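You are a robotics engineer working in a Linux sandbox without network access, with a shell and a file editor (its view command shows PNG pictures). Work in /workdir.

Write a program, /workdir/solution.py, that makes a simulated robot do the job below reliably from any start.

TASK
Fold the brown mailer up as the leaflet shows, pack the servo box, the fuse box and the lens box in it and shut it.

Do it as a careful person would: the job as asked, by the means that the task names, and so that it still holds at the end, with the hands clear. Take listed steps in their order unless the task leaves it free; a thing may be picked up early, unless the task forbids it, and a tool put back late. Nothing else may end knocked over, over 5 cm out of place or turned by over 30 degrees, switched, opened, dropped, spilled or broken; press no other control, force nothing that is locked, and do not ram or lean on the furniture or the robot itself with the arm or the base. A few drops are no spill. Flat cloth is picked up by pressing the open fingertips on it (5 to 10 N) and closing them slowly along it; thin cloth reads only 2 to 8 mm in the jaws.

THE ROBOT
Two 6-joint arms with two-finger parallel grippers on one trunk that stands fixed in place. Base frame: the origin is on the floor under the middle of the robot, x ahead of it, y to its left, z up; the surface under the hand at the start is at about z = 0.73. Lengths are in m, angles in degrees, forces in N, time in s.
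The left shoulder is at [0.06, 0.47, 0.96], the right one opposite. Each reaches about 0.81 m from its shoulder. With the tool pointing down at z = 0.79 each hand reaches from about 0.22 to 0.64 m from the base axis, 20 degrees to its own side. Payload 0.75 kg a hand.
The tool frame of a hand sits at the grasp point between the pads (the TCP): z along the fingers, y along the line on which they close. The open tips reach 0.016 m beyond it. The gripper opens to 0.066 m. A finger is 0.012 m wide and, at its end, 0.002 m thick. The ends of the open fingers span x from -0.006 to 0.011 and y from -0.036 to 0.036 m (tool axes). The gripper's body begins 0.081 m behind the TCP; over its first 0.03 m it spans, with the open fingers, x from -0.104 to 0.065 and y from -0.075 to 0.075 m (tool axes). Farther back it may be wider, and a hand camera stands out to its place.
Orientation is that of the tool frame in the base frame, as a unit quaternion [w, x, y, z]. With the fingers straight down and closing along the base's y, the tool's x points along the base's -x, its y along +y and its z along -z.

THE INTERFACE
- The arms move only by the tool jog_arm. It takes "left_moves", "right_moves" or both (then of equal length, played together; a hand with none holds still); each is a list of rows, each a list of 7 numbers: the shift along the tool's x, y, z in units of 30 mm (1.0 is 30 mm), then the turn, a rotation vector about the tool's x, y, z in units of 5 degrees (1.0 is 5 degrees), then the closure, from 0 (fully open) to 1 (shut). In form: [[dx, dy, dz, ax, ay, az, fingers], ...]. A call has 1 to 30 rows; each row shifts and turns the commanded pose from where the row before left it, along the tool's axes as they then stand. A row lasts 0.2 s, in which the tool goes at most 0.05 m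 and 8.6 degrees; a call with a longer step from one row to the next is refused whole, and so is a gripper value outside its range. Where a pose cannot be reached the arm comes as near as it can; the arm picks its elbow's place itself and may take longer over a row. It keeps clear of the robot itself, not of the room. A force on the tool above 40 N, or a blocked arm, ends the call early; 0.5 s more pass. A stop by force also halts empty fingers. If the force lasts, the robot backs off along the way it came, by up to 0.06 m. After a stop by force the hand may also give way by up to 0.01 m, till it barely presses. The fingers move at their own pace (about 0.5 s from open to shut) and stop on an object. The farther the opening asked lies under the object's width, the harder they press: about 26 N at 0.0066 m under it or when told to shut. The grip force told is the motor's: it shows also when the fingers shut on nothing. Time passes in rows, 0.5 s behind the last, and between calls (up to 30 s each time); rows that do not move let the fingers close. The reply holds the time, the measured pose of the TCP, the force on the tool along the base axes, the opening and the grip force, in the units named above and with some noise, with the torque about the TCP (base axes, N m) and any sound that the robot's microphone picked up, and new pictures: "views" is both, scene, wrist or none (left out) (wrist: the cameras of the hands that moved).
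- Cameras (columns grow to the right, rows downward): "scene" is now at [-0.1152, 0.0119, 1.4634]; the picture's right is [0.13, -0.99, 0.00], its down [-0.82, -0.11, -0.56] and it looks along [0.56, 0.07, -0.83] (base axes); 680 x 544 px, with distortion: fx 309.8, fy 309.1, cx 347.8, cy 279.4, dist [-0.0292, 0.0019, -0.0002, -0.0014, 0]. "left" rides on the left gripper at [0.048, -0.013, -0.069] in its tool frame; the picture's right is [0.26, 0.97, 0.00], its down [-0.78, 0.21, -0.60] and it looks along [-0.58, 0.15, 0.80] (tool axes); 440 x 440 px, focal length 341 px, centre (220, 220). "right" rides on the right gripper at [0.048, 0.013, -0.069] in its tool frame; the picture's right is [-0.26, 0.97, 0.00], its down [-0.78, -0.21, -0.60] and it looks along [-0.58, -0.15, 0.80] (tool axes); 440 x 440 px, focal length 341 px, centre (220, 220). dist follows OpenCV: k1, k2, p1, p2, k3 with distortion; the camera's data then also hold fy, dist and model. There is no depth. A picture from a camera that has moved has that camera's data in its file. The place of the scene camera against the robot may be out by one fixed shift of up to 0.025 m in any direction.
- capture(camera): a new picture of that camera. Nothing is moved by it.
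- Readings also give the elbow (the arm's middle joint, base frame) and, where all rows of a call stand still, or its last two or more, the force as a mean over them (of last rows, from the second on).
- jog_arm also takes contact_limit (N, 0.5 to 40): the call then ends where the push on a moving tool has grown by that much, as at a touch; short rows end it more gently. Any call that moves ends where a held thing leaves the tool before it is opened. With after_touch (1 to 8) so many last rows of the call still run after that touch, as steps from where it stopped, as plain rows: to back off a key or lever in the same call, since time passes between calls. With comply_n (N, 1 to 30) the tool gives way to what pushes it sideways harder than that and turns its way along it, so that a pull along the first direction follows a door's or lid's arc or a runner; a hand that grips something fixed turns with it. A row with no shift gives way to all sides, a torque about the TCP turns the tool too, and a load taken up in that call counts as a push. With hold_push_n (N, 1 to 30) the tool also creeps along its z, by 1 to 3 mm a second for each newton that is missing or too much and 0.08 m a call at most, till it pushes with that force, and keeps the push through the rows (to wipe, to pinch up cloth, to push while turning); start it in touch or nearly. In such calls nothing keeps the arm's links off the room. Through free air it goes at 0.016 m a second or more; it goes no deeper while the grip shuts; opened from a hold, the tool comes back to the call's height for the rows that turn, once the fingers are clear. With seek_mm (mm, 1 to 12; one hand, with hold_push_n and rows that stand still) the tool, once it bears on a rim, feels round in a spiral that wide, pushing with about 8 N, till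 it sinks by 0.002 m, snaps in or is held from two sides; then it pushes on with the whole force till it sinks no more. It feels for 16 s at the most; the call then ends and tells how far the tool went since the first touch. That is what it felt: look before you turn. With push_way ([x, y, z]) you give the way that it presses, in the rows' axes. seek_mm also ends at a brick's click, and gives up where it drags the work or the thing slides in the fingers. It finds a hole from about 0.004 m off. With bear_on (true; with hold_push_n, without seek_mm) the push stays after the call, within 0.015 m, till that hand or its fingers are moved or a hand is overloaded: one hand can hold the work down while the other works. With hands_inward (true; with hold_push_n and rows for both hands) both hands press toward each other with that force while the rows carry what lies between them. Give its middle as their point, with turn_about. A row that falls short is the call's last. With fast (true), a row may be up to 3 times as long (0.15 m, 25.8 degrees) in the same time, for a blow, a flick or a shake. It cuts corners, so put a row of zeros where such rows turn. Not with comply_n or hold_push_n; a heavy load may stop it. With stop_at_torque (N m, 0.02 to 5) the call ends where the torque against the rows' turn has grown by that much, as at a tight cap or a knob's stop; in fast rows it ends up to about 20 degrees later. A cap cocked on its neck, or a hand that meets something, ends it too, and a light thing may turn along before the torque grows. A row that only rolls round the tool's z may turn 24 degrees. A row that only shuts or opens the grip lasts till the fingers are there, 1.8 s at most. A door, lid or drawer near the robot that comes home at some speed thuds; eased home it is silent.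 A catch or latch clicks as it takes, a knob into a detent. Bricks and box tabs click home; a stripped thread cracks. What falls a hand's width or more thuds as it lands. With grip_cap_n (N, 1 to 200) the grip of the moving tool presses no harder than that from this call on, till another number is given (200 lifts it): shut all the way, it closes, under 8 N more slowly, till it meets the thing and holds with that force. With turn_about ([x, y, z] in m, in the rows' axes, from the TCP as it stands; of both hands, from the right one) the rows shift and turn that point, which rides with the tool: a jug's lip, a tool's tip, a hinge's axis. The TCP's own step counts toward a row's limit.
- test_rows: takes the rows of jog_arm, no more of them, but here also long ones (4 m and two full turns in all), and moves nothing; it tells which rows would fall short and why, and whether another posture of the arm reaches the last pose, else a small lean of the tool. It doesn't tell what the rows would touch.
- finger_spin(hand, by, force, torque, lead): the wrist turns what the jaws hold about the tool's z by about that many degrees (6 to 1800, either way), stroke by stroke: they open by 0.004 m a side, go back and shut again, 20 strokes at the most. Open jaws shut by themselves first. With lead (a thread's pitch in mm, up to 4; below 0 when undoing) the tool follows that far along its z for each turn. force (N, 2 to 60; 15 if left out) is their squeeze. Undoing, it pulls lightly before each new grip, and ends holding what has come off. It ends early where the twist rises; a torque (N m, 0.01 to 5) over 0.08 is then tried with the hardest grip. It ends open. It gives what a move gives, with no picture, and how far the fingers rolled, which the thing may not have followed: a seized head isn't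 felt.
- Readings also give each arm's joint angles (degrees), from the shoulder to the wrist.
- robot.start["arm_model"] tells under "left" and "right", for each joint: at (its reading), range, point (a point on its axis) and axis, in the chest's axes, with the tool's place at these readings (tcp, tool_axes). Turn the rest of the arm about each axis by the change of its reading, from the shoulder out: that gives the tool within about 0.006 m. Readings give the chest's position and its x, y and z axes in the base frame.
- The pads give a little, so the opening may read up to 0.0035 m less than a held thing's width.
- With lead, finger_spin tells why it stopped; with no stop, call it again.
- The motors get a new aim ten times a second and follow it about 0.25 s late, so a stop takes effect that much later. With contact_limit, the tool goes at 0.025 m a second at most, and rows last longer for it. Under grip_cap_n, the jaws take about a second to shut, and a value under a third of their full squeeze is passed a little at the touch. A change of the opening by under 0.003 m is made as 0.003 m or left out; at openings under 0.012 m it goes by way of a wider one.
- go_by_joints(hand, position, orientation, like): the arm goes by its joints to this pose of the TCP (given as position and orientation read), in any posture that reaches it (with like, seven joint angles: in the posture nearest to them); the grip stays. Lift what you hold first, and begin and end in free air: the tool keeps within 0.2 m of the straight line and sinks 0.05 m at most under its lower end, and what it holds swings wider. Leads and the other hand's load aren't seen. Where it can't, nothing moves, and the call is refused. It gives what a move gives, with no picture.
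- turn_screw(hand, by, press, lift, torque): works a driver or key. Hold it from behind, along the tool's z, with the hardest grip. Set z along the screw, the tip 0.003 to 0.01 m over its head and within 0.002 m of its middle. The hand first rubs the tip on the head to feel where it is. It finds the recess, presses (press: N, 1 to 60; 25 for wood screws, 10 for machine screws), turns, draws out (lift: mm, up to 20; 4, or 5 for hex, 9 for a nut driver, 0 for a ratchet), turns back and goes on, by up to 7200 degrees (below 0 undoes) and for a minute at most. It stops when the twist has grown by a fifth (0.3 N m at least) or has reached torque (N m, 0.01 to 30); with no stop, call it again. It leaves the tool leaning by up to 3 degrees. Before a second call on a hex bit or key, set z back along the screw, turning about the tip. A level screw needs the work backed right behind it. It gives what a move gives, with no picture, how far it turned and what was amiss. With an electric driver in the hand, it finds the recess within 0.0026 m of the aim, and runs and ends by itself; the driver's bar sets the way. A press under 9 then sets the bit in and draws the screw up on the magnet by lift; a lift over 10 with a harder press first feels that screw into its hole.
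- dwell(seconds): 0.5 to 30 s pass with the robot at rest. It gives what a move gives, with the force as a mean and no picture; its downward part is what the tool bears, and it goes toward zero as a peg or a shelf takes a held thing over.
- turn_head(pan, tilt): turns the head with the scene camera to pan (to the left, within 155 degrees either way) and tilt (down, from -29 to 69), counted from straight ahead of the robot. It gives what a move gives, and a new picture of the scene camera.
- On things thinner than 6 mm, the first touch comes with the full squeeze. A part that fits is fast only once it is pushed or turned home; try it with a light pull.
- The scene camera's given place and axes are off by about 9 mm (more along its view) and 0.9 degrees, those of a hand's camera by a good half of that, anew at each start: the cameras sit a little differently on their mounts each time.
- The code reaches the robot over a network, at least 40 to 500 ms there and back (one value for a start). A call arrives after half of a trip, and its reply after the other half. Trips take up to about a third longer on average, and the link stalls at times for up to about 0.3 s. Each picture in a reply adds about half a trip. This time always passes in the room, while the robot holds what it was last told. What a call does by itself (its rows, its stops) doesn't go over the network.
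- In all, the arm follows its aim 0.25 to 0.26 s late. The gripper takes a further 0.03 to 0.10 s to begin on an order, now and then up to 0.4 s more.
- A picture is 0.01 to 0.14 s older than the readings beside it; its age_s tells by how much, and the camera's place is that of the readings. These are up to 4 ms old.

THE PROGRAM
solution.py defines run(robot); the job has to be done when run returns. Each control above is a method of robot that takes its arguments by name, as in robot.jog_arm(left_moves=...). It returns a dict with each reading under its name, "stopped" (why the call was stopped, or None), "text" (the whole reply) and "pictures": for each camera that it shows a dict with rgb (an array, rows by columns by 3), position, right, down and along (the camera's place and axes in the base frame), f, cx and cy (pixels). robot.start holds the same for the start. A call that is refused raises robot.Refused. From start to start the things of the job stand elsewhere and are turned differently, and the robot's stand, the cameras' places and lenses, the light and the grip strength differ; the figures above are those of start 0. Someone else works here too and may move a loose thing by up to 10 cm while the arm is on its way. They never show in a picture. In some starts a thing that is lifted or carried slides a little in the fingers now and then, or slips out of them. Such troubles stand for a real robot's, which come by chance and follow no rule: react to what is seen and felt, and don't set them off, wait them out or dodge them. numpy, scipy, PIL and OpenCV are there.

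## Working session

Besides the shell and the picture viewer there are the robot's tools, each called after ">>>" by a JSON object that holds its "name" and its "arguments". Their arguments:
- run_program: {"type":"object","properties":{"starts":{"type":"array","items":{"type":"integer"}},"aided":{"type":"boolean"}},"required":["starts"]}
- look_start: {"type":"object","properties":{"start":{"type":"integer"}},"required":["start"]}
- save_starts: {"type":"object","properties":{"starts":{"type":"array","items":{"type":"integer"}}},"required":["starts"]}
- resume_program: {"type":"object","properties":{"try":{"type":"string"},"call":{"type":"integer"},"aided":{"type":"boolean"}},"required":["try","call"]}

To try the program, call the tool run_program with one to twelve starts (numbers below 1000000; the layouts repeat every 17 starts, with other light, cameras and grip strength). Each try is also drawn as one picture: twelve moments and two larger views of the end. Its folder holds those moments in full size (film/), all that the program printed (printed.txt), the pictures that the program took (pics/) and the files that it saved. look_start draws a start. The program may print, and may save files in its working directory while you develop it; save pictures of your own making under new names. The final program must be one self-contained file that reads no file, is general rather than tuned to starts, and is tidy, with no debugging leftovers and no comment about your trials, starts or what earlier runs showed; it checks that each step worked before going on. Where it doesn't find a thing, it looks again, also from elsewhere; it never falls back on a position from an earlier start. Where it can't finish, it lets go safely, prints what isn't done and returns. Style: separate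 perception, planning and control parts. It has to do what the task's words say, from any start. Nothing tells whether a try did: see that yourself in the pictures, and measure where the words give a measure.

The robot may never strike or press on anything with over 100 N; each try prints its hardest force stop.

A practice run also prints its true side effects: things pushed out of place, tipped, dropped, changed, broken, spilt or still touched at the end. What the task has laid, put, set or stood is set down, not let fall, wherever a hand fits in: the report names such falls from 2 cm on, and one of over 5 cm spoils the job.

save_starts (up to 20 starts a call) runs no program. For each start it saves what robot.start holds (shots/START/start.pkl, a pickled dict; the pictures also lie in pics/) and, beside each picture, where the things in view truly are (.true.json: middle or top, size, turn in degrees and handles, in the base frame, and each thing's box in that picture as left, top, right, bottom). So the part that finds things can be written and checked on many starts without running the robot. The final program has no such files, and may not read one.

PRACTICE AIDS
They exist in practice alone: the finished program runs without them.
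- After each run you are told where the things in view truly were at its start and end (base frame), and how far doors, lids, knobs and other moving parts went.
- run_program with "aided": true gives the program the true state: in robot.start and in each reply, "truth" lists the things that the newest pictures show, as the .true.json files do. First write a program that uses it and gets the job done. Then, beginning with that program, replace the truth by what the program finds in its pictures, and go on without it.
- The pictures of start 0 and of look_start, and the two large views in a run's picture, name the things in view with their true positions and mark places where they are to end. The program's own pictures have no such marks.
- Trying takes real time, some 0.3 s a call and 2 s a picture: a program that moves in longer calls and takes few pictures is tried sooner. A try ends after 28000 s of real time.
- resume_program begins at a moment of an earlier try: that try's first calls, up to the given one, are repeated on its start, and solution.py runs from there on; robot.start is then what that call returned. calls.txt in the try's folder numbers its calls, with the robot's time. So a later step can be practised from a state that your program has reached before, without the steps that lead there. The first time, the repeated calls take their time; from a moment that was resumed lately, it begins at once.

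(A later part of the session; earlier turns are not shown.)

>>> {"name": "run_program", "arguments": {"starts": [125,126,127,128,129,206,211,213,214,216,217,220], "aided": false}}

```text
start 125: the program ran to its end; ended at 2109 s after 820 calls; force stops 0; side effects: none; picture: runs/104_start125/film.png
truly, at the start (base frame, m): brown mailer middle [0.344, 0.061, 0.731], turned -100.0 degrees; servo box middle [0.464, -0.163, 0.739], turned 73.0 degrees; brown mailer inside top [0.348, 0.061, 0.733], turned -100.0 degrees; fuse box middle [0.3, 0.353, 0.739], turned -173.0 degrees; lens box middle [0.423, 0.326, 0.739], turned 26.0 degrees; brown mailer right front ear middle [0.241, -0.037, 0.731], turned to -0.0 degrees (shut 90.0, open 0.0); brown mailer right outer wall middle [0.322, -0.06, 0.731], turned to -0.0 degrees (shut 90.0, open 0.0); brown mailer right wall top middle [0.317, -0.092, 0.731], turned to 0.0 degrees (shut 90.0, open 0.0); brown mailer right inner wall middle [0.311, -0.124, 0.731], turned to 0.0 degrees (shut 90.0, open 0.0); brown mailer front wall middle [0.26, 0.076, 0.731], turned to 0.0 degrees (shut 90.0, open 0.0); brown mailer right back ear middle [0.407, -0.067, 0.731], turned to 0.0 degrees (shut 90.0, open 0.0); brown mailer back wall middle [0.429, 0.046, 0.731], turned to -0.0 degrees (shut 90.0, open 0.0); measuring glass middle [0.405, 0.43, 0.763], turned -70.0 degrees; brown mailer left front ear middle [0.281, 0.189, 0.731], turned to -0.0 degrees (shut 90.0, open 0.0); brown mailer left inner wall middle [0.377, 0.247, 0.731], turned to 0.0 degrees (shut 90.0, open 0.0); brown mailer right lid wing middle [0.494, -0.071, 0.731], turned to 0.0 degrees (shut 90.0, open 0.0)
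truly, at the end (base frame, m): brown mailer middle [0.379, 0.007, 0.731], turned -90.0 degrees; hopper cover middle [0.3, 0.495, 0.742], turned -90.0 degrees; measuring glass middle [0.405, 0.43, 0.763], turned -70.0 degrees; clamp knob middle [0.28, 0.615, 0.741], turned -90.0 degrees; swing arm middle [0.359, 0.612, 0.741], turned -96.0 degrees; glass cradle middle [0.51, 0.435, 0.742], turned -90.0 degrees; stand base middle [0.49, 0.605, 0.741], turned -90.0 degrees; brown mailer left wall top middle [0.38, 0.097, 0.791], turned to 83.7 degrees (shut 90.0, open 0.0); brown mailer right wall top middle [0.379, -0.083, 0.79], turned to 93.2 degrees (shut 90.0, open 0.0); brown mailer left outer wall middle [0.38, 0.101, 0.761], turned to 89.6 degrees (shut 90.0, open 0.0); brown mailer left inner wall middle [0.38, 0.093, 0.762], turned to 95.5 degrees (shut 90.0, open 0.0); brown mailer right outer wall middle [0.379, -0.086, 0.761], turned to 89.5 degrees (shut 90.0, open 0.0); brown mailer left lid wing middle [0.381, 0.084, 0.767], turned to 102.8 degrees (shut 90.0, open 0.0); brown mailer right inner wall middle [0.379, -0.079, 0.761], turned to 86.1 degrees (shut 90.0, open 0.0); stopper rod middle [0.408, 0.79, 0.806], turned -90.0 degrees; brown mailer lid middle [0.38, 0.007, 0.788], turned to 91.4 degrees (shut 90.0, open 0.0)
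truly, parts that move: brown mailer right front ear turns from 90 (shut) to 0 (open) degrees: -0 at the start, -4.4 to 164.5 on the way, 89.5 at the end; brown mailer right outer wall turns from 90 (shut) to 0 (open) degrees: -0 at the start, -3.4 to 90.7 on the way, 89.5 at the end; brown mailer right wall top turns from 90 (shut) to 0 (open) degrees: 0 at the start, -0.5 to 98.2 on the way, 93.2 at the end; brown mailer right inner wall turns from 90 (shut) to 0 (open) degrees: 0 at the start, 0 to 110.1 on the way, 86.1 at the end; brown mailer front wall turns from 90 (shut) to 0 (open) degrees: 0 at the start, 0 to 138 on the way, 89.3 at the end; brown mailer right back ear turns from 90 (shut) to 0 (open) degrees: 0 at the start, -4.7 to 153.2 on the way, 89.5 at the end; brown mailer back wall turns from 90 (shut) to 0 (open) degrees: -0 at the start, -0.1 to 137.9 on the way, 91 at the end; brown mailer left front ear turns from 90 (shut) to 0 (open) degrees: -0 at the start, -4.4 to 163.7 on the way, 89.5 at the end
While trying to lock the left wall: a joint of the right arm is at its end.
The mailer is folded, packed and shut.

start 126: the program ran to its end; ended at 1974 s after 816 calls; force stops 0; side effects: none; picture: runs/104_start126/film.png
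truly, at the start (base frame, m): brown mailer middle [0.347, -0.014, 0.731], turned -53.0 degrees; servo box middle [0.503, -0.252, 0.739], turned 179.0 degrees; brown mailer inside top [0.35, -0.012, 0.733], turned -53.0 degrees; fuse box middle [0.31, 0.279, 0.739], turned 149.0 degrees; lens box middle [0.314, 0.212, 0.739], turned -167.0 degrees; measuring glass middle [0.405, 0.33, 0.763], turned -70.0 degrees; brown mailer left lid wing middle [0.422, 0.172, 0.731], turned to 0.0 degrees (shut 90.0, open 0.0); glass cradle middle [0.51, 0.335, 0.742], turned -90.0 degrees; brown mailer left back ear middle [0.346, 0.129, 0.731], turned to 0.0 degrees (shut 90.0, open 0.0); hopper cover middle [0.3, 0.395, 0.742], turned -90.0 degrees; brown mailer front wall middle [0.278, -0.065, 0.731], turned to 0.0 degrees (shut 90.0, open 0.0); brown mailer right front ear middle [0.348, -0.157, 0.731], turned to -0.0 degrees (shut 90.0, open 0.0); brown mailer right outer wall middle [0.42, -0.113, 0.731], turned to -0.0 degrees (shut 90.0, open 0.0); brown mailer tuck flap middle [0.548, 0.136, 0.731], turned to -0.0 degrees (shut 90.0, open 0.0); brown mailer lid middle [0.483, 0.088, 0.731], turned to -0.0 degrees (shut 90.0, open 0.0); brown mailer right wall top middle [0.44, -0.139, 0.731], turned to 0.0 degrees (shut 90.0, open 0.0)
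truly, at the end (base frame, m): brown mailer middle [0.369, -0.071, 0.731], turned -95.0 degrees; servo box middle [0.373, -0.107, 0.742], turned -4.0 degrees; brown mailer inside top [0.373, -0.071, 0.733], turned -95.0 degrees; fuse box middle [0.399, -0.047, 0.742], turned 84.0 degrees; lens box middle [0.356, -0.045, 0.742], turned -96.0 degrees; hopper cover middle [0.3, 0.395, 0.742], turned -90.0 degrees; clamp knob middle [0.28, 0.515, 0.741], turned -90.0 degrees; measuring glass middle [0.405, 0.33, 0.763], turned -70.0 degrees; swing arm middle [0.359, 0.512, 0.741], turned -96.0 degrees; brown mailer right wall top middle [0.361, -0.161, 0.791], turned to 85.1 degrees (shut 90.0, open 0.0); brown mailer right outer wall middle [0.36, -0.164, 0.761], turned to 89.5 degrees (shut 90.0, open 0.0); brown mailer right inner wall middle [0.361, -0.157, 0.762], turned to 94.1 degrees (shut 90.0, open 0.0); stand base middle [0.49, 0.505, 0.741], turned -90.0 degrees; brown mailer right lid wing middle [0.363, -0.148, 0.767], turned to 102.7 degrees (shut 90.0, open 0.0); brown mailer right back ear middle [0.392, -0.164, 0.759], turned to 89.5 degrees (shut 90.0, open 0.0); glass cradle middle [0.51, 0.335, 0.742], turned -90.0 degrees
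truly, parts that move: brown mailer left lid wing turns from 90 (shut) to 0 (open) degrees: 0 at the start, 0 to 172 on the way, 102.6 at the end; brown mailer left back ear turns from 90 (shut) to 0 (open) degrees: 0 at the start, -3.7 to 159.8 on the way, 89.5 at the end; brown mailer front wall turns from 90 (shut) to 0 (open) degrees: 0 at the start, 0 to 136.6 on the way, 89.5 at the end; brown mailer right front ear turns from 90 (shut) to 0 (open) degrees: -0 at the start, -2.6 to 154.7 on the way, 89.5 at the end; brown mailer right outer wall turns from 90 (shut) to 0 (open) degrees: -0 at the start, -0.1 to 90.5 on the way, 89.5 at the end; brown mailer tuck flap turns from 90 (shut) to 0 (open) degrees: -0 at the start, -0 to 107.7 on the way, 88 at the end; brown mailer lid turns from 90 (shut) to 0 (open) degrees: -0 at the start, -1.5 to 91.5 on the way, 91.5 at the end; brown mailer right wall top turns from 90 (shut) to 0 (open) degrees: 0 at the start, -1.6 to 97.8 on the way, 85.1 at the end
The mailer is folded, packed and shut.

start 127: the program ran to its end; ended at 1788 s after 763 calls; force stops 0; side effects: none; picture: runs/104_start127/film.png
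truly, at the start (base frame, m): brown mailer middle [0.274, 0.084, 0.731], turned -102.0 degrees; servo box middle [0.353, -0.118, 0.739], turned 12.0 degrees; brown mailer inside top [0.278, 0.083, 0.733], turned -102.0 degrees; fuse box middle [0.417, 0.324, 0.739], turned -114.0 degrees; lens box middle [0.312, 0.39, 0.739], turned 62.0 degrees; measuring glass middle [0.305, 0.48, 0.763], turned -70.0 degrees; glass cradle middle [0.41, 0.485, 0.742], turned -90.0 degrees; brown mailer right back ear middle [0.334, -0.046, 0.731], turned to 0.0 degrees (shut 90.0, open 0.0); brown mailer right lid wing middle [0.421, -0.053, 0.731], turned to 0.0 degrees (shut 90.0, open 0.0); brown mailer back wall middle [0.359, 0.066, 0.731], turned to -0.0 degrees (shut 90.0, open 0.0); brown mailer right outer wall middle [0.25, -0.037, 0.731], turned to -0.0 degrees (shut 90.0, open 0.0); brown mailer lid middle [0.441, 0.049, 0.731], turned to -0.0 degrees (shut 90.0, open 0.0); brown mailer right wall top middle [0.243, -0.069, 0.731], turned to 0.0 degrees (shut 90.0, open 0.0); brown mailer right inner wall middle [0.236, -0.101, 0.731], turned to 0.0 degrees (shut 90.0, open 0.0); brown mailer left inner wall middle [0.313, 0.268, 0.731], turned to 0.0 degrees (shut 90.0, open 0.0); brown mailer tuck flap middle [0.52, 0.033, 0.731], turned to -0.0 degrees (shut 90.0, open 0.0)
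truly, at the end (base frame, m): measuring glass middle [0.305, 0.48, 0.763], turned -70.0 degrees; glass cradle middle [0.41, 0.485, 0.742], turned -90.0 degrees; swing arm middle [0.259, 0.662, 0.741], turned -96.0 degrees; stand base middle [0.39, 0.655, 0.741], turned -90.0 degrees; brown mailer left wall top middle [0.389, 0.103, 0.791], turned to 83.1 degrees (shut 90.0, open 0.0); brown mailer left outer wall middle [0.389, 0.106, 0.761], turned to 89.6 degrees (shut 90.0, open 0.0); brown mailer right wall top middle [0.382, -0.078, 0.791], turned to 89.6 degrees (shut 90.0, open 0.0); brown mailer left inner wall middle [0.388, 0.099, 0.762], turned to 96.2 degrees (shut 90.0, open 0.0); brown mailer left lid wing middle [0.389, 0.09, 0.767], turned to 102.7 degrees (shut 90.0, open 0.0); brown mailer right outer wall middle [0.382, -0.081, 0.761], turned to 89.5 degrees (shut 90.0, open 0.0); brown mailer right inner wall middle [0.382, -0.074, 0.762], turned to 89.8 degrees (shut 90.0, open 0.0); parcel tape roll middle [0.63, 0.34, 0.754], turned 90.0 degrees; chalk box middle [0.57, -0.182, 0.742], turned -86.0 degrees; bean stand leaflet middle [0.599, 0.655, 0.863], turned -90.0 degrees; brown mailer front wall middle [0.329, 0.015, 0.761], turned to 89.5 degrees (shut 90.0, open 0.0); brown mailer lid middle [0.386, 0.012, 0.788], turned to 91.5 degrees (shut 90.0, open 0.0)
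truly, parts that move: brown mailer right back ear turns from 90 (shut) to 0 (open) degrees: 0 at the start, -1.6 to 151.6 on the way, 89.5 at the end; brown mailer right lid wing turns from 90 (shut) to 0 (open) degrees: 0 at the start, 0 to 172 on the way, 102.7 at the end; brown mailer back wall turns from 90 (shut) to 0 (open) degrees: -0 at the start, -0.1 to 135.6 on the way, 90.9 at the end; brown mailer right outer wall turns from 90 (shut) to 0 (open) degrees: -0 at the start, -1.3 to 90.6 on the way, 89.5 at the end; brown mailer lid turns from 90 (shut) to 0 (open) degrees: -0 at the start, -1.7 to 91.5 on the way, 91.5 at the end; brown mailer right wall top turns from 90 (shut) to 0 (open) degrees: 0 at the start, -0.4 to 98.8 on the way, 89.6 at the end; brown mailer right inner wall turns from 90 (shut) to 0 (open) degrees: 0 at the start, 0 to 110.5 on the way, 89.8 at the end; brown mailer left inner wall turns from 90 (shut) to 0 (open) degrees: 0 at the start, 0 to 109.8 on the way, 96.2 at the end
The mailer is folded, packed and shut.

start 128: the program ran to its end; ended at 1793 s after 783 calls; force stops 0; side effects: none; picture: runs/104_start128/film.png
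truly, at the start (base frame, m): brown mailer middle [0.279, 0.081, 0.731], turned -121.0 degrees; servo box middle [0.36, -0.196, 0.739], turned -162.0 degrees; brown mailer inside top [0.283, 0.079, 0.733], turned -121.0 degrees; fuse box middle [0.517, 0.248, 0.739], turned -29.0 degrees; lens box middle [0.258, 0.316, 0.739], turned -136.0 degrees; brown mailer back wall middle [0.353, 0.036, 0.731], turned to -0.0 degrees (shut 90.0, open 0.0); brown mailer right back ear middle [0.292, -0.061, 0.731], turned to 0.0 degrees (shut 90.0, open 0.0); measuring glass middle [0.355, 0.43, 0.763], turned -70.0 degrees; brown mailer right lid wing middle [0.371, -0.097, 0.731], turned to 0.0 degrees (shut 90.0, open 0.0); brown mailer lid middle [0.425, -0.008, 0.731], turned to -0.0 degrees (shut 90.0, open 0.0); brown mailer right outer wall middle [0.215, -0.024, 0.731], turned to -0.0 degrees (shut 90.0, open 0.0); glass cradle middle [0.46, 0.435, 0.742], turned -90.0 degrees; brown mailer tuck flap middle [0.493, -0.05, 0.731], turned to -0.0 degrees (shut 90.0, open 0.0); brown mailer right wall top middle [0.198, -0.052, 0.731], turned to 0.0 degrees (shut 90.0, open 0.0); brown mailer left lid wing middle [0.479, 0.08, 0.731], turned to 0.0 degrees (shut 90.0, open 0.0); brown mailer left back ear middle [0.411, 0.134, 0.731], turned to 0.0 degrees (shut 90.0, open 0.0)
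truly, at the end (base frame, m): measuring glass middle [0.355, 0.43, 0.763], turned -70.0 degrees; hopper cover middle [0.25, 0.495, 0.742], turned -90.0 degrees; glass cradle middle [0.46, 0.435, 0.742], turned -90.0 degrees; clamp knob middle [0.23, 0.615, 0.741], turned -90.0 degrees; swing arm middle [0.309, 0.612, 0.741], turned -96.0 degrees; stand base middle [0.44, 0.605, 0.741], turned -90.0 degrees; brown mailer left wall top middle [0.383, 0.103, 0.791], turned to 88.5 degrees (shut 90.0, open 0.0); brown mailer left outer wall middle [0.383, 0.106, 0.761], turned to 89.5 degrees (shut 90.0, open 0.0); brown mailer left inner wall middle [0.383, 0.099, 0.762], turned to 90.8 degrees (shut 90.0, open 0.0); brown mailer right wall top middle [0.377, -0.077, 0.79], turned to 91.1 degrees (shut 90.0, open 0.0); brown mailer left lid wing middle [0.383, 0.09, 0.767], turned to 102.8 degrees (shut 90.0, open 0.0); brown mailer right outer wall middle [0.377, -0.081, 0.761], turned to 89.5 degrees (shut 90.0, open 0.0); brown mailer right inner wall middle [0.377, -0.073, 0.761], turned to 88.2 degrees (shut 90.0, open 0.0); stopper rod middle [0.358, 0.79, 0.806], turned -90.0 degrees; brown mailer front wall middle [0.323, 0.015, 0.761], turned to 89.5 degrees (shut 90.0, open 0.0); brown mailer tuck flap middle [0.326, 0.015, 0.76], turned to 88.1 degrees (shut 90.0, open 0.0)
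truly, parts that move: brown mailer back wall turns from 90 (shut) to 0 (open) degrees: -0 at the start, -0.1 to 136.9 on the way, 90.9 at the end; brown mailer right back ear turns from 90 (shut) to 0 (open) degrees: 0 at the start, -3.3 to 153.6 on the way, 89.5 at the end; brown mailer right lid wing turns from 90 (shut) to 0 (open) degrees: 0 at the start, 0 to 172 on the way, 102.8 at the end; brown mailer lid turns from 90 (shut) to 0 (open) degrees: -0 at the start, -1.4 to 91.5 on the way, 91.5 at the end; brown mailer right outer wall turns from 90 (shut) to 0 (open) degrees: -0 at the start, -2.7 to 90.6 on the way, 89.5 at the end; brown mailer tuck flap turns from 90 (shut) to 0 (open) degrees: -0 at the start, -0 to 108 on the way, 88.1 at the end; brown mailer right wall top turns from 90 (shut) to 0 (open) degrees: 0 at the start, -0.8 to 98 on the way, 91.1 at the end; brown mailer left lid wing turns from 90 (shut) to 0 (open) degrees: 0 at the start, -23.2 to 172 on the way, 102.8 at the end
The mailer is folded, packed and shut.

start 129: the program ran to its end; ended at 2499 s after 899 calls; force stops 0; side effects: none; picture: runs/104_start129/film.png
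truly, at the start (base frame, m): brown mailer middle [0.318, 0.015, 0.731], turned -116.0 degrees; servo box middle [0.341, -0.228, 0.739], turned 113.0 degrees; brown mailer inside top [0.321, 0.014, 0.733], turned -116.0 degrees; fuse box middle [0.52, 0.158, 0.739], turned 13.0 degrees; lens box middle [0.235, 0.292, 0.739], turned -89.0 degrees; brown mailer left front ear middle [0.291, 0.156, 0.731], turned to -0.0 degrees (shut 90.0, open 0.0); brown mailer right outer wall middle [0.264, -0.095, 0.731], turned to -0.0 degrees (shut 90.0, open 0.0); brown mailer left outer wall middle [0.371, 0.126, 0.731], turned to -0.0 degrees (shut 90.0, open 0.0); brown mailer left wall top middle [0.385, 0.156, 0.731], turned to 0.0 degrees (shut 90.0, open 0.0); brown mailer right wall top middle [0.25, -0.125, 0.731], turned to 0.0 degrees (shut 90.0, open 0.0); brown mailer left inner wall middle [0.399, 0.185, 0.731], turned to 0.0 degrees (shut 90.0, open 0.0); brown mailer right back ear middle [0.344, -0.125, 0.731], turned to 0.0 degrees (shut 90.0, open 0.0); brown mailer right inner wall middle [0.236, -0.154, 0.731], turned to 0.0 degrees (shut 90.0, open 0.0); brown mailer front wall middle [0.24, 0.053, 0.731], turned to 0.0 degrees (shut 90.0, open 0.0); brown mailer back wall middle [0.395, -0.022, 0.731], turned to -0.0 degrees (shut 90.0, open 0.0); brown mailer left back ear middle [0.444, 0.082, 0.731], turned to 0.0 degrees (shut 90.0, open 0.0)
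truly, at the end (base frame, m): brown mailer middle [0.506, -0.036, 0.731], turned -57.0 degrees; servo box middle [0.531, -0.065, 0.742], turned -147.0 degrees; brown mailer inside top [0.51, -0.033, 0.733], turned -57.0 degrees; fuse box middle [0.512, 0.005, 0.742], turned 122.0 degrees; lens box middle [0.478, -0.026, 0.742], turned -56.0 degrees; measuring glass middle [0.355, 0.38, 0.763], turned -70.0 degrees; hopper cover middle [0.25, 0.445, 0.742], turned -90.0 degrees; clamp knob middle [0.23, 0.565, 0.741], turned -90.0 degrees; swing arm middle [0.309, 0.562, 0.741], turned -96.0 degrees; glass cradle middle [0.46, 0.385, 0.742], turned -90.0 degrees; stand base middle [0.44, 0.555, 0.741], turned -90.0 degrees; stopper rod middle [0.358, 0.74, 0.806], turned -90.0 degrees; brown mailer tuck flap middle [0.469, -0.06, 0.865], turned to 58.2 degrees (shut 90.0, open 0.0); bean hopper middle [0.43, 0.74, 0.778], turned -90.0 degrees; chalk box middle [0.62, -0.282, 0.742], turned -86.0 degrees; bean stand leaflet middle [0.649, 0.555, 0.863], turned -90.0 degrees
truly, parts that move: brown mailer left front ear turns from 90 (shut) to 0 (open) degrees: -0 at the start, -6.7 to 164.3 on the way, 89.9 at the end; brown mailer right outer wall turns from 90 (shut) to 0 (open) degrees: -0 at the start, -0.2 to 91.2 on the way, 89.6 at the end; brown mailer left outer wall turns from 90 (shut) to 0 (open) degrees: -0 at the start, -1.2 to 90.7 on the way, 89.5 at the end; brown mailer left wall top turns from 90 (shut) to 0 (open) degrees: 0 at the start, -1.5 to 98 on the way, 89.9 at the end; brown mailer right wall top turns from 90 (shut) to 0 (open) degrees: 0 at the start, -0.7 to 98.1 on the way, 83 at the end; brown mailer left inner wall turns from 90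 (shut) to 0 (open) degrees: 0 at the start, 0 to 110.6 on the way, 89.4 at the end; brown mailer right back ear turns from 90 (shut) to 0 (open) degrees: 0 at the start, -1.2 to 157.8 on the way, 89.5 at the end; brown mailer right inner wall turns from 90 (shut) to 0 (open) degrees: 0 at the start, 0 to 106.1 on the way, 96.2 at the end
While trying to fold the lid part: the left arm cannot reach [ 0.521 -0.192  0.852].
While trying to fold the lid part: the left arm cannot reach [ 0.527 -0.195  0.852].
Stopped: could not fold the lid part. Not done: shut the lid.

start 206: the program ran to its end; ended at 2006 s after 831 calls; force stops 0; side effects: none; picture: runs/104_start206/film.png
truly, at the start (base frame, m): brown mailer middle [0.318, -0.035, 0.731], turned -114.0 degrees; servo box middle [0.349, -0.276, 0.739], turned 32.0 degrees; brown mailer inside top [0.322, -0.036, 0.733], turned -114.0 degrees; fuse box middle [0.408, 0.239, 0.739], turned 119.0 degrees; lens box middle [0.269, 0.169, 0.739], turned 66.0 degrees; brown mailer left inner wall middle [0.395, 0.137, 0.731], turned to 0.0 degrees (shut 90.0, open 0.0); brown mailer left wall top middle [0.382, 0.108, 0.731], turned to 0.0 degrees (shut 90.0, open 0.0); brown mailer left outer wall middle [0.368, 0.078, 0.731], turned to -0.0 degrees (shut 90.0, open 0.0); brown mailer left front ear middle [0.288, 0.105, 0.731], turned to -0.0 degrees (shut 90.0, open 0.0); brown mailer right back ear middle [0.349, -0.174, 0.731], turned to 0.0 degrees (shut 90.0, open 0.0); brown mailer back wall middle [0.397, -0.069, 0.731], turned to -0.0 degrees (shut 90.0, open 0.0); brown mailer left back ear middle [0.442, 0.036, 0.731], turned to 0.0 degrees (shut 90.0, open 0.0); brown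 mailer right outer wall middle [0.268, -0.147, 0.731], turned to -0.0 degrees (shut 90.0, open 0.0); brown mailer right wall top middle [0.255, -0.177, 0.731], turned to 0.0 degrees (shut 90.0, open 0.0); measuring glass middle [0.355, 0.38, 0.763], turned -70.0 degrees; brown mailer right inner wall middle [0.242, -0.207, 0.731], turned to 0.0 degrees (shut 90.0, open 0.0)
truly, at the end (base frame, m): brown mailer middle [0.384, -0.024, 0.731], turned -88.0 degrees; servo box middle [0.39, -0.054, 0.742], turned -176.0 degrees; brown mailer inside top [0.388, -0.023, 0.733], turned -88.0 degrees; fuse box middle [0.412, 0.005, 0.742], turned -89.0 degrees; lens box middle [0.37, -0.001, 0.742], turned 91.0 degrees; measuring glass middle [0.355, 0.38, 0.763], turned -70.0 degrees; hopper cover middle [0.25, 0.445, 0.742], turned -90.0 degrees; clamp knob middle [0.23, 0.565, 0.741], turned -90.0 degrees; swing arm middle [0.309, 0.562, 0.741], turned -96.0 degrees; glass cradle middle [0.46, 0.385, 0.742], turned -90.0 degrees; stand base middle [0.44, 0.555, 0.741], turned -90.0 degrees; brown mailer right wall top middle [0.386, -0.114, 0.791], turned to 82.0 degrees (shut 90.0, open 0.0); brown mailer right outer wall middle [0.386, -0.117, 0.761], turned to 89.6 degrees (shut 90.0, open 0.0); brown mailer right inner wall middle [0.386, -0.11, 0.762], turned to 97.3 degrees (shut 90.0, open 0.0); brown mailer right lid wing middle [0.387, -0.101, 0.767], turned to 102.8 degrees (shut 90.0, open 0.0); brown mailer right back ear middle [0.417, -0.113, 0.759], turned to 89.5 degrees (shut 90.0, open 0.0)
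truly, parts that move: brown mailer left inner wall turns from 90 (shut) to 0 (open) degrees: 0 at the start, 0 to 109.4 on the way, 88.9 at the end; brown mailer left wall top turns from 90 (shut) to 0 (open) degrees: 0 at the start, -1.7 to 98.3 on the way, 90.4 at the end; brown mailer left outer wall turns from 90 (shut) to 0 (open) degrees: -0 at the start, -3.2 to 90.5 on the way, 89.5 at the end; brown mailer left front ear turns from 90 (shut) to 0 (open) degrees: -0 at the start, -1.2 to 159 on the way, 89.5 at the end; brown mailer right back ear turns from 90 (shut) to 0 (open) degrees: 0 at the start, -1.3 to 152.9 on the way, 89.5 at the end; brown mailer back wall turns from 90 (shut) to 0 (open) degrees: -0 at the start, -0.1 to 137.3 on the way, 90.9 at the end; brown mailer left back ear turns from 90 (shut) to 0 (open) degrees: 0 at the start, -3.8 to 148.3 on the way, 89.5 at the end; brown mailer right outer wall turns from 90 (shut) to 0 (open) degrees: -0 at the start, -0.1 to 90.5 on the way, 89.6 at the end
The mailer is folded, packed and shut.

start 211: the program ran to its end; ended at 1847 s after 795 calls; force stops 0; side effects: none; picture: runs/104_start211/film.png
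truly, at the start (base frame, m): brown mailer middle [0.347, -0.014, 0.731], turned -53.0 degrees; servo box middle [0.503, -0.252, 0.739], turned 179.0 degrees; brown mailer inside top [0.35, -0.012, 0.733], turned -53.0 degrees; fuse box middle [0.31, 0.279, 0.739], turned 149.0 degrees; lens box middle [0.314, 0.212, 0.739], turned -167.0 degrees; measuring glass middle [0.405, 0.33, 0.763], turned -70.0 degrees; brown mailer left lid wing middle [0.422, 0.172, 0.731], turned to 0.0 degrees (shut 90.0, open 0.0); brown mailer left back ear middle [0.346, 0.129, 0.731], turned to 0.0 degrees (shut 90.0, open 0.0); brown mailer front wall middle [0.278, -0.065, 0.731], turned to 0.0 degrees (shut 90.0, open 0.0); brown mailer left wall top middle [0.254, 0.111, 0.731], turned to 0.0 degrees (shut 90.0, open 0.0); brown mailer left inner wall middle [0.234, 0.137, 0.731], turned to 0.0 degrees (shut 90.0, open 0.0); brown mailer left outer wall middle [0.273, 0.085, 0.731], turned to -0.0 degrees (shut 90.0, open 0.0); brown mailer lid middle [0.483, 0.088, 0.731], turned to -0.0 degrees (shut 90.0, open 0.0); brown mailer back wall middle [0.416, 0.038, 0.731], turned to -0.0 degrees (shut 90.0, open 0.0); brown mailer right front ear middle [0.348, -0.157, 0.731], turned to -0.0 degrees (shut 90.0, open 0.0); glass cradle middle [0.51, 0.335, 0.742], turned -90.0 degrees
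truly, at the end (base frame, m): brown mailer middle [0.377, -0.072, 0.731], turned -91.0 degrees; servo box middle [0.384, -0.104, 0.742], turned 0.0 degrees; brown mailer inside top [0.381, -0.072, 0.733], turned -91.0 degrees; fuse box middle [0.404, -0.046, 0.742], turned 87.0 degrees; lens box middle [0.36, -0.046, 0.742], turned 88.0 degrees; hopper cover middle [0.3, 0.395, 0.742], turned -90.0 degrees; clamp knob middle [0.28, 0.515, 0.741], turned -90.0 degrees; measuring glass middle [0.405, 0.33, 0.763], turned -70.0 degrees; swing arm middle [0.359, 0.512, 0.741], turned -96.0 degrees; brown mailer right wall top middle [0.376, -0.162, 0.791], turned to 88.2 degrees (shut 90.0, open 0.0); brown mailer right outer wall middle [0.376, -0.165, 0.761], turned to 89.5 degrees (shut 90.0, open 0.0); stand base middle [0.49, 0.505, 0.741], turned -90.0 degrees; brown mailer right inner wall middle [0.376, -0.158, 0.762], turned to 91.1 degrees (shut 90.0, open 0.0); brown mailer right lid wing middle [0.377, -0.149, 0.767], turned to 102.7 degrees (shut 90.0, open 0.0); glass cradle middle [0.51, 0.335, 0.742], turned -90.0 degrees; brown mailer right back ear middle [0.407, -0.162, 0.759], turned to 89.5 degrees (shut 90.0, open 0.0)
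truly, parts that move: brown mailer left lid wing turns from 90 (shut) to 0 (open) degrees: 0 at the start, 0 to 172 on the way, 102.8 at the end; brown mailer left back ear turns from 90 (shut) to 0 (open) degrees: 0 at the start, -3.6 to 155.5 on the way, 89.5 at the end; brown mailer front wall turns from 90 (shut) to 0 (open) degrees: 0 at the start, 0 to 138.1 on the way, 89.4 at the end; brown mailer left wall top turns from 90 (shut) to 0 (open) degrees: 0 at the start, -0.3 to 98.2 on the way, 93.3 at the end; brown mailer left inner wall turns from 90 (shut) to 0 (open) degrees: 0 at the start, 0 to 110.4 on the way, 86.2 at the end; brown mailer left outer wall turns from 90 (shut) to 0 (open) degrees: -0 at the start, -1.2 to 90.8 on the way, 89.6 at the end; brown mailer lid turns from 90 (shut) to 0 (open) degrees: -0 at the start, -1.9 to 91.5 on the way, 91.4 at the end; brown mailer back wall turns from 90 (shut) to 0 (open) degrees: -0 at the start, -0.1 to 137.1 on the way, 91 at the end
The mailer is folded, packed and shut.

start 213: the program ran to its end; ended at 1822 s after 805 calls; force stops 0; side effects: none; picture: runs/104_start213/film.png
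truly, at the start (base frame, m): brown mailer middle [0.279, 0.081, 0.731], turned -121.0 degrees; servo box middle [0.36, -0.196, 0.739], turned -162.0 degrees; brown mailer inside top [0.283, 0.078, 0.733], turned -121.0 degrees; fuse box middle [0.517, 0.248, 0.739], turned -29.0 degrees; lens box middle [0.258, 0.316, 0.739], turned -136.0 degrees; brown mailer right back ear middle [0.291, -0.062, 0.731], turned to 0.0 degrees (shut 90.0, open 0.0); brown mailer right outer wall middle [0.215, -0.024, 0.731], turned to -0.0 degrees (shut 90.0, open 0.0); brown mailer right wall top middle [0.198, -0.052, 0.731], turned to 0.0 degrees (shut 90.0, open 0.0); brown mailer back wall middle [0.353, 0.036, 0.731], turned to -0.0 degrees (shut 90.0, open 0.0); measuring glass middle [0.355, 0.43, 0.763], turned -70.0 degrees; brown mailer right lid wing middle [0.371, -0.097, 0.731], turned to 0.0 degrees (shut 90.0, open 0.0); brown mailer left inner wall middle [0.378, 0.241, 0.731], turned to 0.0 degrees (shut 90.0, open 0.0); brown mailer right inner wall middle [0.181, -0.08, 0.731], turned to 0.0 degrees (shut 90.0, open 0.0); brown mailer left wall top middle [0.361, 0.213, 0.731], turned to 0.0 degrees (shut 90.0, open 0.0); brown mailer left front ear middle [0.267, 0.223, 0.731], turned to -0.0 degrees (shut 90.0, open 0.0); brown mailer lid middle [0.425, -0.008, 0.731], turned to -0.0 degrees (shut 90.0, open 0.0)
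truly, at the end (base frame, m): measuring glass middle [0.355, 0.43, 0.763], turned -70.0 degrees; hopper cover middle [0.25, 0.495, 0.742], turned -90.0 degrees; glass cradle middle [0.46, 0.435, 0.742], turned -90.0 degrees; clamp knob middle [0.23, 0.615, 0.741], turned -90.0 degrees; swing arm middle [0.309, 0.612, 0.741], turned -96.0 degrees; stand base middle [0.44, 0.605, 0.741], turned -90.0 degrees; brown mailer left wall top middle [0.413, 0.109, 0.791], turned to 83.4 degrees (shut 90.0, open 0.0); brown mailer left outer wall middle [0.414, 0.112, 0.761], turned to 89.6 degrees (shut 90.0, open 0.0); brown mailer left inner wall middle [0.413, 0.105, 0.762], turned to 95.9 degrees (shut 90.0, open 0.0); brown mailer left lid wing middle [0.413, 0.096, 0.767], turned to 102.5 degrees (shut 90.0, open 0.0); brown mailer right wall top middle [0.403, -0.071, 0.79], turned to 93.5 degrees (shut 90.0, open 0.0); brown mailer left back ear middle [0.444, 0.107, 0.759], turned to 89.5 degrees (shut 90.0, open 0.0); brown mailer right outer wall middle [0.402, -0.075, 0.761], turned to 89.5 degrees (shut 90.0, open 0.0); brown mailer right inner wall middle [0.403, -0.067, 0.761], turned to 85.8 degrees (shut 90.0, open 0.0); stopper rod middle [0.358, 0.79, 0.806], turned -90.0 degrees; brown mailer front wall middle [0.351, 0.022, 0.761], turned to 89.3 degrees (shut 90.0, open 0.0)
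truly, parts that move: brown mailer right back ear turns from 90 (shut) to 0 (open) degrees: 0 at the start, -2.9 to 153.5 on the way, 89.5 at the end; brown mailer right outer wall turns from 90 (shut) to 0 (open) degrees: -0 at the start, -3.1 to 90.7 on the way, 89.5 at the end; brown mailer right wall top turns from 90 (shut) to 0 (open) degrees: 0 at the start, -0.5 to 98.2 on the way, 93.5 at the end; brown mailer back wall turns from 90 (shut) to 0 (open) degrees: -0 at the start, -0.1 to 136.6 on the way, 91 at the end; brown mailer right lid wing turns from 90 (shut) to 0 (open) degrees: 0 at the start, 0 to 172 on the way, 102.5 at the end; brown mailer left inner wall turns from 90 (shut) to 0 (open) degrees: 0 at the start, 0 to 107.8 on the way, 95.9 at the end; brown mailer right inner wall turns from 90 (shut) to 0 (open) degrees: 0 at the start, 0 to 108.4 on the way, 85.8 at the end; brown mailer left wall top turns from 90 (shut) to 0 (open) degrees: 0 at the start, -2.2 to 98.1 on the way, 83.4 at the end
The mailer is folded, packed and shut.

start 214: the program ran to its end; ended at 2116 s after 857 calls; force stops 0; side effects: none; picture: runs/104_start214/film.png
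truly, at the start (base frame, m): brown mailer middle [0.318, 0.015, 0.731], turned -116.0 degrees; servo box middle [0.341, -0.228, 0.739], turned 113.0 degrees; brown mailer inside top [0.321, 0.014, 0.733], turned -116.0 degrees; fuse box middle [0.52, 0.158, 0.739], turned 13.0 degrees; lens box middle [0.235, 0.292, 0.739], turned -89.0 degrees; brown mailer right back ear middle [0.344, -0.125, 0.731], turned to 0.0 degrees (shut 90.0, open 0.0); brown mailer back wall middle [0.395, -0.022, 0.731], turned to -0.0 degrees (shut 90.0, open 0.0); brown mailer right outer wall middle [0.264, -0.095, 0.731], turned to -0.0 degrees (shut 90.0, open 0.0); brown mailer right lid wing middle [0.427, -0.152, 0.731], turned to 0.0 degrees (shut 90.0, open 0.0); brown mailer right wall top middle [0.25, -0.125, 0.731], turned to 0.0 degrees (shut 90.0, open 0.0); brown mailer lid middle [0.471, -0.059, 0.731], turned to -0.0 degrees (shut 90.0, open 0.0); brown mailer right inner wall middle [0.236, -0.154, 0.731], turned to 0.0 degrees (shut 90.0, open 0.0); brown mailer left inner wall middle [0.399, 0.185, 0.731], turned to 0.0 degrees (shut 90.0, open 0.0); measuring glass middle [0.355, 0.38, 0.763], turned -70.0 degrees; brown mailer left wall top middle [0.385, 0.156, 0.731], turned to 0.0 degrees (shut 90.0, open 0.0); brown mailer left front ear middle [0.291, 0.156, 0.731], turned to -0.0 degrees (shut 90.0, open 0.0)
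truly, at the end (base frame, m): brown mailer middle [0.395, -0.029, 0.731], turned -89.0 degrees; servo box middle [0.4, -0.064, 0.742], turned 1.0 degrees; brown mailer inside top [0.399, -0.029, 0.733], turned -89.0 degrees; fuse box middle [0.42, -0.004, 0.742], turned 90.0 degrees; lens box middle [0.376, -0.008, 0.742], turned -88.0 degrees; measuring glass middle [0.355, 0.38, 0.763], turned -70.0 degrees; hopper cover middle [0.25, 0.445, 0.742], turned -90.0 degrees; clamp knob middle [0.23, 0.565, 0.741], turned -90.0 degrees; swing arm middle [0.309, 0.562, 0.741], turned -96.0 degrees; glass cradle middle [0.46, 0.385, 0.742], turned -90.0 degrees; stand base middle [0.44, 0.555, 0.741], turned -90.0 degrees; brown mailer right wall top middle [0.396, -0.119, 0.791], turned to 82.9 degrees (shut 90.0, open 0.0); brown mailer right outer wall middle [0.396, -0.122, 0.761], turned to 89.6 degrees (shut 90.0, open 0.0); brown mailer right inner wall middle [0.396, -0.115, 0.762], turned to 96.4 degrees (shut 90.0, open 0.0); brown mailer right lid wing middle [0.397, -0.106, 0.767], turned to 102.8 degrees (shut 90.0, open 0.0); brown mailer right back ear middle [0.427, -0.119, 0.759], turned to 89.5 degrees (shut 90.0, open 0.0)
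truly, parts that move: brown mailer right back ear turns from 90 (shut) to 0 (open) degrees: 0 at the start, -1.2 to 151.7 on the way, 89.5 at the end; brown mailer back wall turns from 90 (shut) to 0 (open) degrees: -0 at the start, -0.1 to 137.5 on the way, 91 at the end; brown mailer right outer wall turns from 90 (shut) to 0 (open) degrees: -0 at the start, -0.3 to 90.6 on the way, 89.6 at the end; brown mailer right lid wing turns from 90 (shut) to 0 (open) degrees: 0 at the start, -22.6 to 172 on the way, 102.8 at the end; brown mailer right wall top turns from 90 (shut) to 0 (open) degrees: 0 at the start, -0.7 to 98.1 on the way, 82.9 at the end; brown mailer lid turns from 90 (shut) to 0 (open) degrees: -0 at the start, -1.7 to 91.5 on the way, 91.4 at the end; brown mailer right inner wall turns from 90 (shut) to 0 (open) degrees: 0 at the start, 0 to 108.7 on the way, 96.4 at the end; brown mailer left inner wall turns from 90 (shut) to 0 (open) degrees: 0 at the start, 0 to 110.1 on the way, 87.3 at the end
While trying to lock the right wall: a joint of the left arm is at its end.
The mailer is folded, packed and shut.

start 216: the program ran to its end; ended at 1987 s after 832 calls; force stops 0; side effects: none; picture: runs/104_start216/film.png
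truly, at the start (base frame, m): brown mailer middle [0.286, -0.045, 0.731], turned -78.0 degrees; servo box middle [0.477, -0.236, 0.739], turned 81.0 degrees; brown mailer inside top [0.29, -0.045, 0.733], turned -78.0 degrees; fuse box middle [0.238, 0.276, 0.739], turned 42.0 degrees; lens box middle [0.391, 0.171, 0.739], turned -156.0 degrees; brown mailer right back ear middle [0.392, -0.141, 0.731], turned to 0.0 degrees (shut 90.0, open 0.0); brown mailer right wall top middle [0.317, -0.198, 0.731], turned to 0.0 degrees (shut 90.0, open 0.0); brown mailer right outer wall middle [0.311, -0.166, 0.731], turned to -0.0 degrees (shut 90.0, open 0.0); brown mailer right inner wall middle [0.324, -0.23, 0.731], turned to 0.0 degrees (shut 90.0, open 0.0); brown mailer right lid wing middle [0.475, -0.113, 0.731], turned to 0.0 degrees (shut 90.0, open 0.0); brown mailer back wall middle [0.37, -0.028, 0.731], turned to -0.0 degrees (shut 90.0, open 0.0); brown mailer right front ear middle [0.226, -0.175, 0.731], turned to -0.0 degrees (shut 90.0, open 0.0); brown mailer left back ear middle [0.346, 0.084, 0.731], turned to 0.0 degrees (shut 90.0, open 0.0); brown mailer left wall top middle [0.255, 0.107, 0.731], turned to 0.0 degrees (shut 90.0, open 0.0); brown mailer left inner wall middle [0.248, 0.139, 0.731], turned to 0.0 degrees (shut 90.0, open 0.0); brown mailer left outer wall middle [0.261, 0.075, 0.731], turned to -0.0 degrees (shut 90.0, open 0.0)
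truly, at the end (base frame, m): brown mailer middle [0.375, -0.024, 0.732], turned -89.0 degrees; servo box middle [0.381, -0.058, 0.742], turned -178.0 degrees; brown mailer inside top [0.379, -0.024, 0.733], turned -89.0 degrees; fuse box middle [0.402, 0.001, 0.742], turned -89.0 degrees; lens box middle [0.357, -0.001, 0.742], turned 91.0 degrees; measuring glass middle [0.355, 0.38, 0.763], turned -70.0 degrees; hopper cover middle [0.25, 0.445, 0.742], turned -90.0 degrees; clamp knob middle [0.23, 0.565, 0.741], turned -90.0 degrees; swing arm middle [0.309, 0.562, 0.741], turned -96.0 degrees; glass cradle middle [0.46, 0.385, 0.742], turned -90.0 degrees; stand base middle [0.44, 0.555, 0.741], turned -90.0 degrees; brown mailer right wall top middle [0.376, -0.115, 0.791], turned to 86.7 degrees (shut 90.0, open 0.0); brown mailer right outer wall middle [0.376, -0.118, 0.761], turned to 89.5 degrees (shut 90.0, open 0.0); brown mailer right inner wall middle [0.376, -0.111, 0.762], turned to 92.6 degrees (shut 90.0, open 0.0); brown mailer right lid wing middle [0.376, -0.102, 0.767], turned to 102.8 degrees (shut 90.0, open 0.0); brown mailer right back ear middle [0.407, -0.114, 0.759], turned to 89.5 degrees (shut 90.0, open 0.0)
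truly, parts that move: brown mailer right back ear turns from 90 (shut) to 0 (open) degrees: 0 at the start, -1.2 to 150.6 on the way, 89.5 at the end; brown mailer right wall top turns from 90 (shut) to 0 (open) degrees: 0 at the start, -2.4 to 98.1 on the way, 86.7 at the end; brown mailer right outer wall turns from 90 (shut) to 0 (open) degrees: -0 at the start, -0.3 to 90.6 on the way, 89.5 at the end; brown mailer right inner wall turns from 90 (shut) to 0 (open) degrees: 0 at the start, 0 to 105.5 on the way, 92.6 at the end; brown mailer right lid wing turns from 90 (shut) to 0 (open) degrees: 0 at the start, -22.5 to 172 on the way, 102.8 at the end; brown mailer back wall turns from 90 (shut) to 0 (open) degrees: -0 at the start, -0.1 to 136.9 on the way, 90.9 at the end; brown mailer right front ear turns from 90 (shut) to 0 (open) degrees: -0 at the start, -1.1 to 161.1 on the way, 89.5 at the end; brown mailer left back ear turns from 90 (shut) to 0 (open) degrees: 0 at the start, -3.4 to 152.6 on the way, 89.5 at the end
While trying to lock the right wall: a joint of the left arm is at its end.
The mailer is folded, packed and shut.

start 217: the program ran to its end; ended at 1906 s after 783 calls; force stops 0; side effects: none; picture: runs/104_start217/film.png
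truly, at the start (base frame, m): brown mailer middle [0.256, 0.061, 0.731], turned -86.0 degrees; servo box middle [0.302, -0.264, 0.739], turned -111.0 degrees; brown mailer inside top [0.26, 0.061, 0.733], turned -86.0 degrees; fuse box middle [0.251, 0.341, 0.739], turned 63.0 degrees; lens box middle [0.48, 0.257, 0.739], turned -28.0 degrees; measuring glass middle [0.355, 0.38, 0.763], turned -70.0 degrees; glass cradle middle [0.46, 0.385, 0.742], turned -90.0 degrees; brown mailer left lid wing middle [0.421, 0.175, 0.731], turned to 0.0 degrees (shut 90.0, open 0.0); brown mailer right outer wall middle [0.264, -0.062, 0.731], turned to -0.0 degrees (shut 90.0, open 0.0); brown mailer left back ear middle [0.334, 0.181, 0.731], turned to 0.0 degrees (shut 90.0, open 0.0); brown mailer right back ear middle [0.348, -0.049, 0.731], turned to 0.0 degrees (shut 90.0, open 0.0); brown mailer right wall top middle [0.266, -0.095, 0.731], turned to 0.0 degrees (shut 90.0, open 0.0); brown mailer back wall middle [0.342, 0.066, 0.731], turned to -0.0 degrees (shut 90.0, open 0.0); brown mailer right inner wall middle [0.268, -0.127, 0.731], turned to 0.0 degrees (shut 90.0, open 0.0); brown mailer left inner wall middle [0.245, 0.249, 0.731], turned to 0.0 degrees (shut 90.0, open 0.0); brown mailer right lid wing middle [0.434, -0.032, 0.731], turned to 0.0 degrees (shut 90.0, open 0.0)
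truly, at the end (base frame, m): brown mailer middle [0.381, -0.023, 0.732], turned -87.0 degrees; servo box middle [0.391, -0.057, 0.742], turned 3.0 degrees; brown mailer inside top [0.385, -0.022, 0.733], turned -87.0 degrees; fuse box middle [0.408, 0.004, 0.742], turned -90.0 degrees; lens box middle [0.365, -0.001, 0.742], turned -86.0 degrees; measuring glass middle [0.355, 0.38, 0.763], turned -70.0 degrees; hopper cover middle [0.25, 0.445, 0.742], turned -90.0 degrees; clamp knob middle [0.23, 0.565, 0.741], turned -90.0 degrees; swing arm middle [0.309, 0.562, 0.741], turned -96.0 degrees; glass cradle middle [0.46, 0.385, 0.742], turned -90.0 degrees; stand base middle [0.44, 0.555, 0.741], turned -90.0 degrees; brown mailer right wall top middle [0.386, -0.113, 0.791], turned to 86.2 degrees (shut 90.0, open 0.0); brown mailer right outer wall middle [0.386, -0.116, 0.761], turned to 89.5 degrees (shut 90.0, open 0.0); brown mailer right inner wall middle [0.386, -0.109, 0.762], turned to 93.1 degrees (shut 90.0, open 0.0); brown mailer right lid wing middle [0.386, -0.1, 0.767], turned to 102.8 degrees (shut 90.0, open 0.0); brown mailer right back ear middle [0.417, -0.111, 0.759], turned to 89.5 degrees (shut 90.0, open 0.0)
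truly, parts that move: brown mailer left lid wing turns from 90 (shut) to 0 (open) degrees: 0 at the start, 0 to 172 on the way, 102.8 at the end; brown mailer right outer wall turns from 90 (shut) to 0 (open) degrees: -0 at the start, -0.2 to 90.6 on the way, 89.5 at the end; brown mailer left back ear turns from 90 (shut) to 0 (open) degrees: 0 at the start, -4.2 to 157.5 on the way, 89.5 at the end; brown mailer right back ear turns from 90 (shut) to 0 (open) degrees: 0 at the start, -1.2 to 151.3 on the way, 89.5 at the end; brown mailer right wall top turns from 90 (shut) to 0 (open) degrees: 0 at the start, -1.5 to 98.2 on the way, 86.2 at the end; brown mailer back wall turns from 90 (shut) to 0 (open) degrees: -0 at the start, -0.1 to 137.5 on the way, 91.1 at the end; brown mailer right inner wall turns from 90 (shut) to 0 (open) degrees: 0 at the start, 0 to 102.5 on the way, 93.1 at the end; brown mailer left inner wall turns from 90 (shut) to 0 (open) degrees: 0 at the start, 0 to 110.3 on the way, 85 at the end
While trying to pack the fuse box: no free place for the fuse box.
The mailer is folded, packed and shut.

start 220: the program ran to its end; ended at 1933 s after 791 calls; force stops 0; side effects: none; picture: runs/104_start220/film.png
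truly, at the start (base frame, m): brown mailer middle [0.257, 0.007, 0.731], turned -92.0 degrees; servo box middle [0.429, -0.211, 0.739], turned -114.0 degrees; brown mailer inside top [0.261, 0.007, 0.733], turned -92.0 degrees; fuse box middle [0.345, 0.297, 0.739], turned -47.0 degrees; lens box middle [0.426, 0.232, 0.739], turned 159.0 degrees; brown mailer left back ear middle [0.346, 0.118, 0.731], turned to 0.0 degrees (shut 90.0, open 0.0); brown mailer left inner wall middle [0.264, 0.195, 0.731], turned to 0.0 degrees (shut 90.0, open 0.0); brown mailer left wall top middle [0.263, 0.163, 0.731], turned to 0.0 degrees (shut 90.0, open 0.0); brown mailer left lid wing middle [0.432, 0.104, 0.731], turned to 0.0 degrees (shut 90.0, open 0.0); brown mailer back wall middle [0.343, 0.004, 0.731], turned to -0.0 degrees (shut 90.0, open 0.0); measuring glass middle [0.355, 0.38, 0.763], turned -70.0 degrees; brown mailer left outer wall middle [0.262, 0.13, 0.731], turned to -0.0 degrees (shut 90.0, open 0.0); brown mailer right outer wall middle [0.252, -0.116, 0.731], turned to -0.0 degrees (shut 90.0, open 0.0); brown mailer right back ear middle [0.336, -0.111, 0.731], turned to 0.0 degrees (shut 90.0, open 0.0); brown mailer right wall top middle [0.25, -0.149, 0.731], turned to 0.0 degrees (shut 90.0, open 0.0); brown mailer right inner wall middle [0.249, -0.181, 0.731], turned to 0.0 degrees (shut 90.0, open 0.0)
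truly, at the end (base frame, m): brown mailer middle [0.382, -0.029, 0.731], turned -90.0 degrees; servo box middle [0.391, -0.064, 0.742], turned 1.0 degrees; brown mailer inside top [0.386, -0.029, 0.733], turned -90.0 degrees; fuse box middle [0.406, 0.0, 0.742], turned -90.0 degrees; lens box middle [0.365, -0.003, 0.742], turned 91.0 degrees; measuring glass middle [0.355, 0.38, 0.763], turned -70.0 degrees; hopper cover middle [0.25, 0.445, 0.742], turned -90.0 degrees; clamp knob middle [0.23, 0.565, 0.741], turned -90.0 degrees; swing arm middle [0.309, 0.562, 0.741], turned -96.0 degrees; glass cradle middle [0.46, 0.385, 0.742], turned -90.0 degrees; stand base middle [0.44, 0.555, 0.741], turned -90.0 degrees; brown mailer right wall top middle [0.382, -0.119, 0.791], turned to 84.4 degrees (shut 90.0, open 0.0); brown mailer right outer wall middle [0.382, -0.122, 0.761], turned to 89.6 degrees (shut 90.0, open 0.0); brown mailer right inner wall middle [0.382, -0.115, 0.762], turned to 94.8 degrees (shut 90.0, open 0.0); brown mailer right lid wing middle [0.383, -0.106, 0.767], turned to 102.8 degrees (shut 90.0, open 0.0); brown mailer right back ear middle [0.413, -0.119, 0.759], turned to 89.5 degrees (shut 90.0, open 0.0)
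truly, parts that move: brown mailer left back ear turns from 90 (shut) to 0 (open) degrees: 0 at the start, -4.2 to 153.3 on the way, 89.5 at the end; brown mailer left inner wall turns from 90 (shut) to 0 (open) degrees: 0 at the start, 0 to 109.6 on the way, 90.1 at the end; brown mailer left wall top turns from 90 (shut) to 0 (open) degrees: 0 at the start, -1.5 to 98.2 on the way, 89.2 at the end; brown mailer left lid wing turns from 90 (shut) to 0 (open) degrees: 0 at the start, 0 to 172 on the way, 102.8 at the end; brown mailer back wall turns from 90 (shut) to 0 (open) degrees: -0 at the start, -0.1 to 137.5 on the way, 91 at the end; brown mailer left outer wall turns from 90 (shut) to 0 (open) degrees: -0 at the start, -3.5 to 90.7 on the way, 89.5 at the end; brown mailer right outer wall turns from 90 (shut) to 0 (open) degrees: -0 at the start, -0.2 to 91.4 on the way, 89.6 at the end; brown mailer right back ear turns from 90 (shut) to 0 (open) degrees: 0 at the start, -1.2 to 158.1 on the way, 89.5 at the end
The mailer is folded, packed and shut.
```

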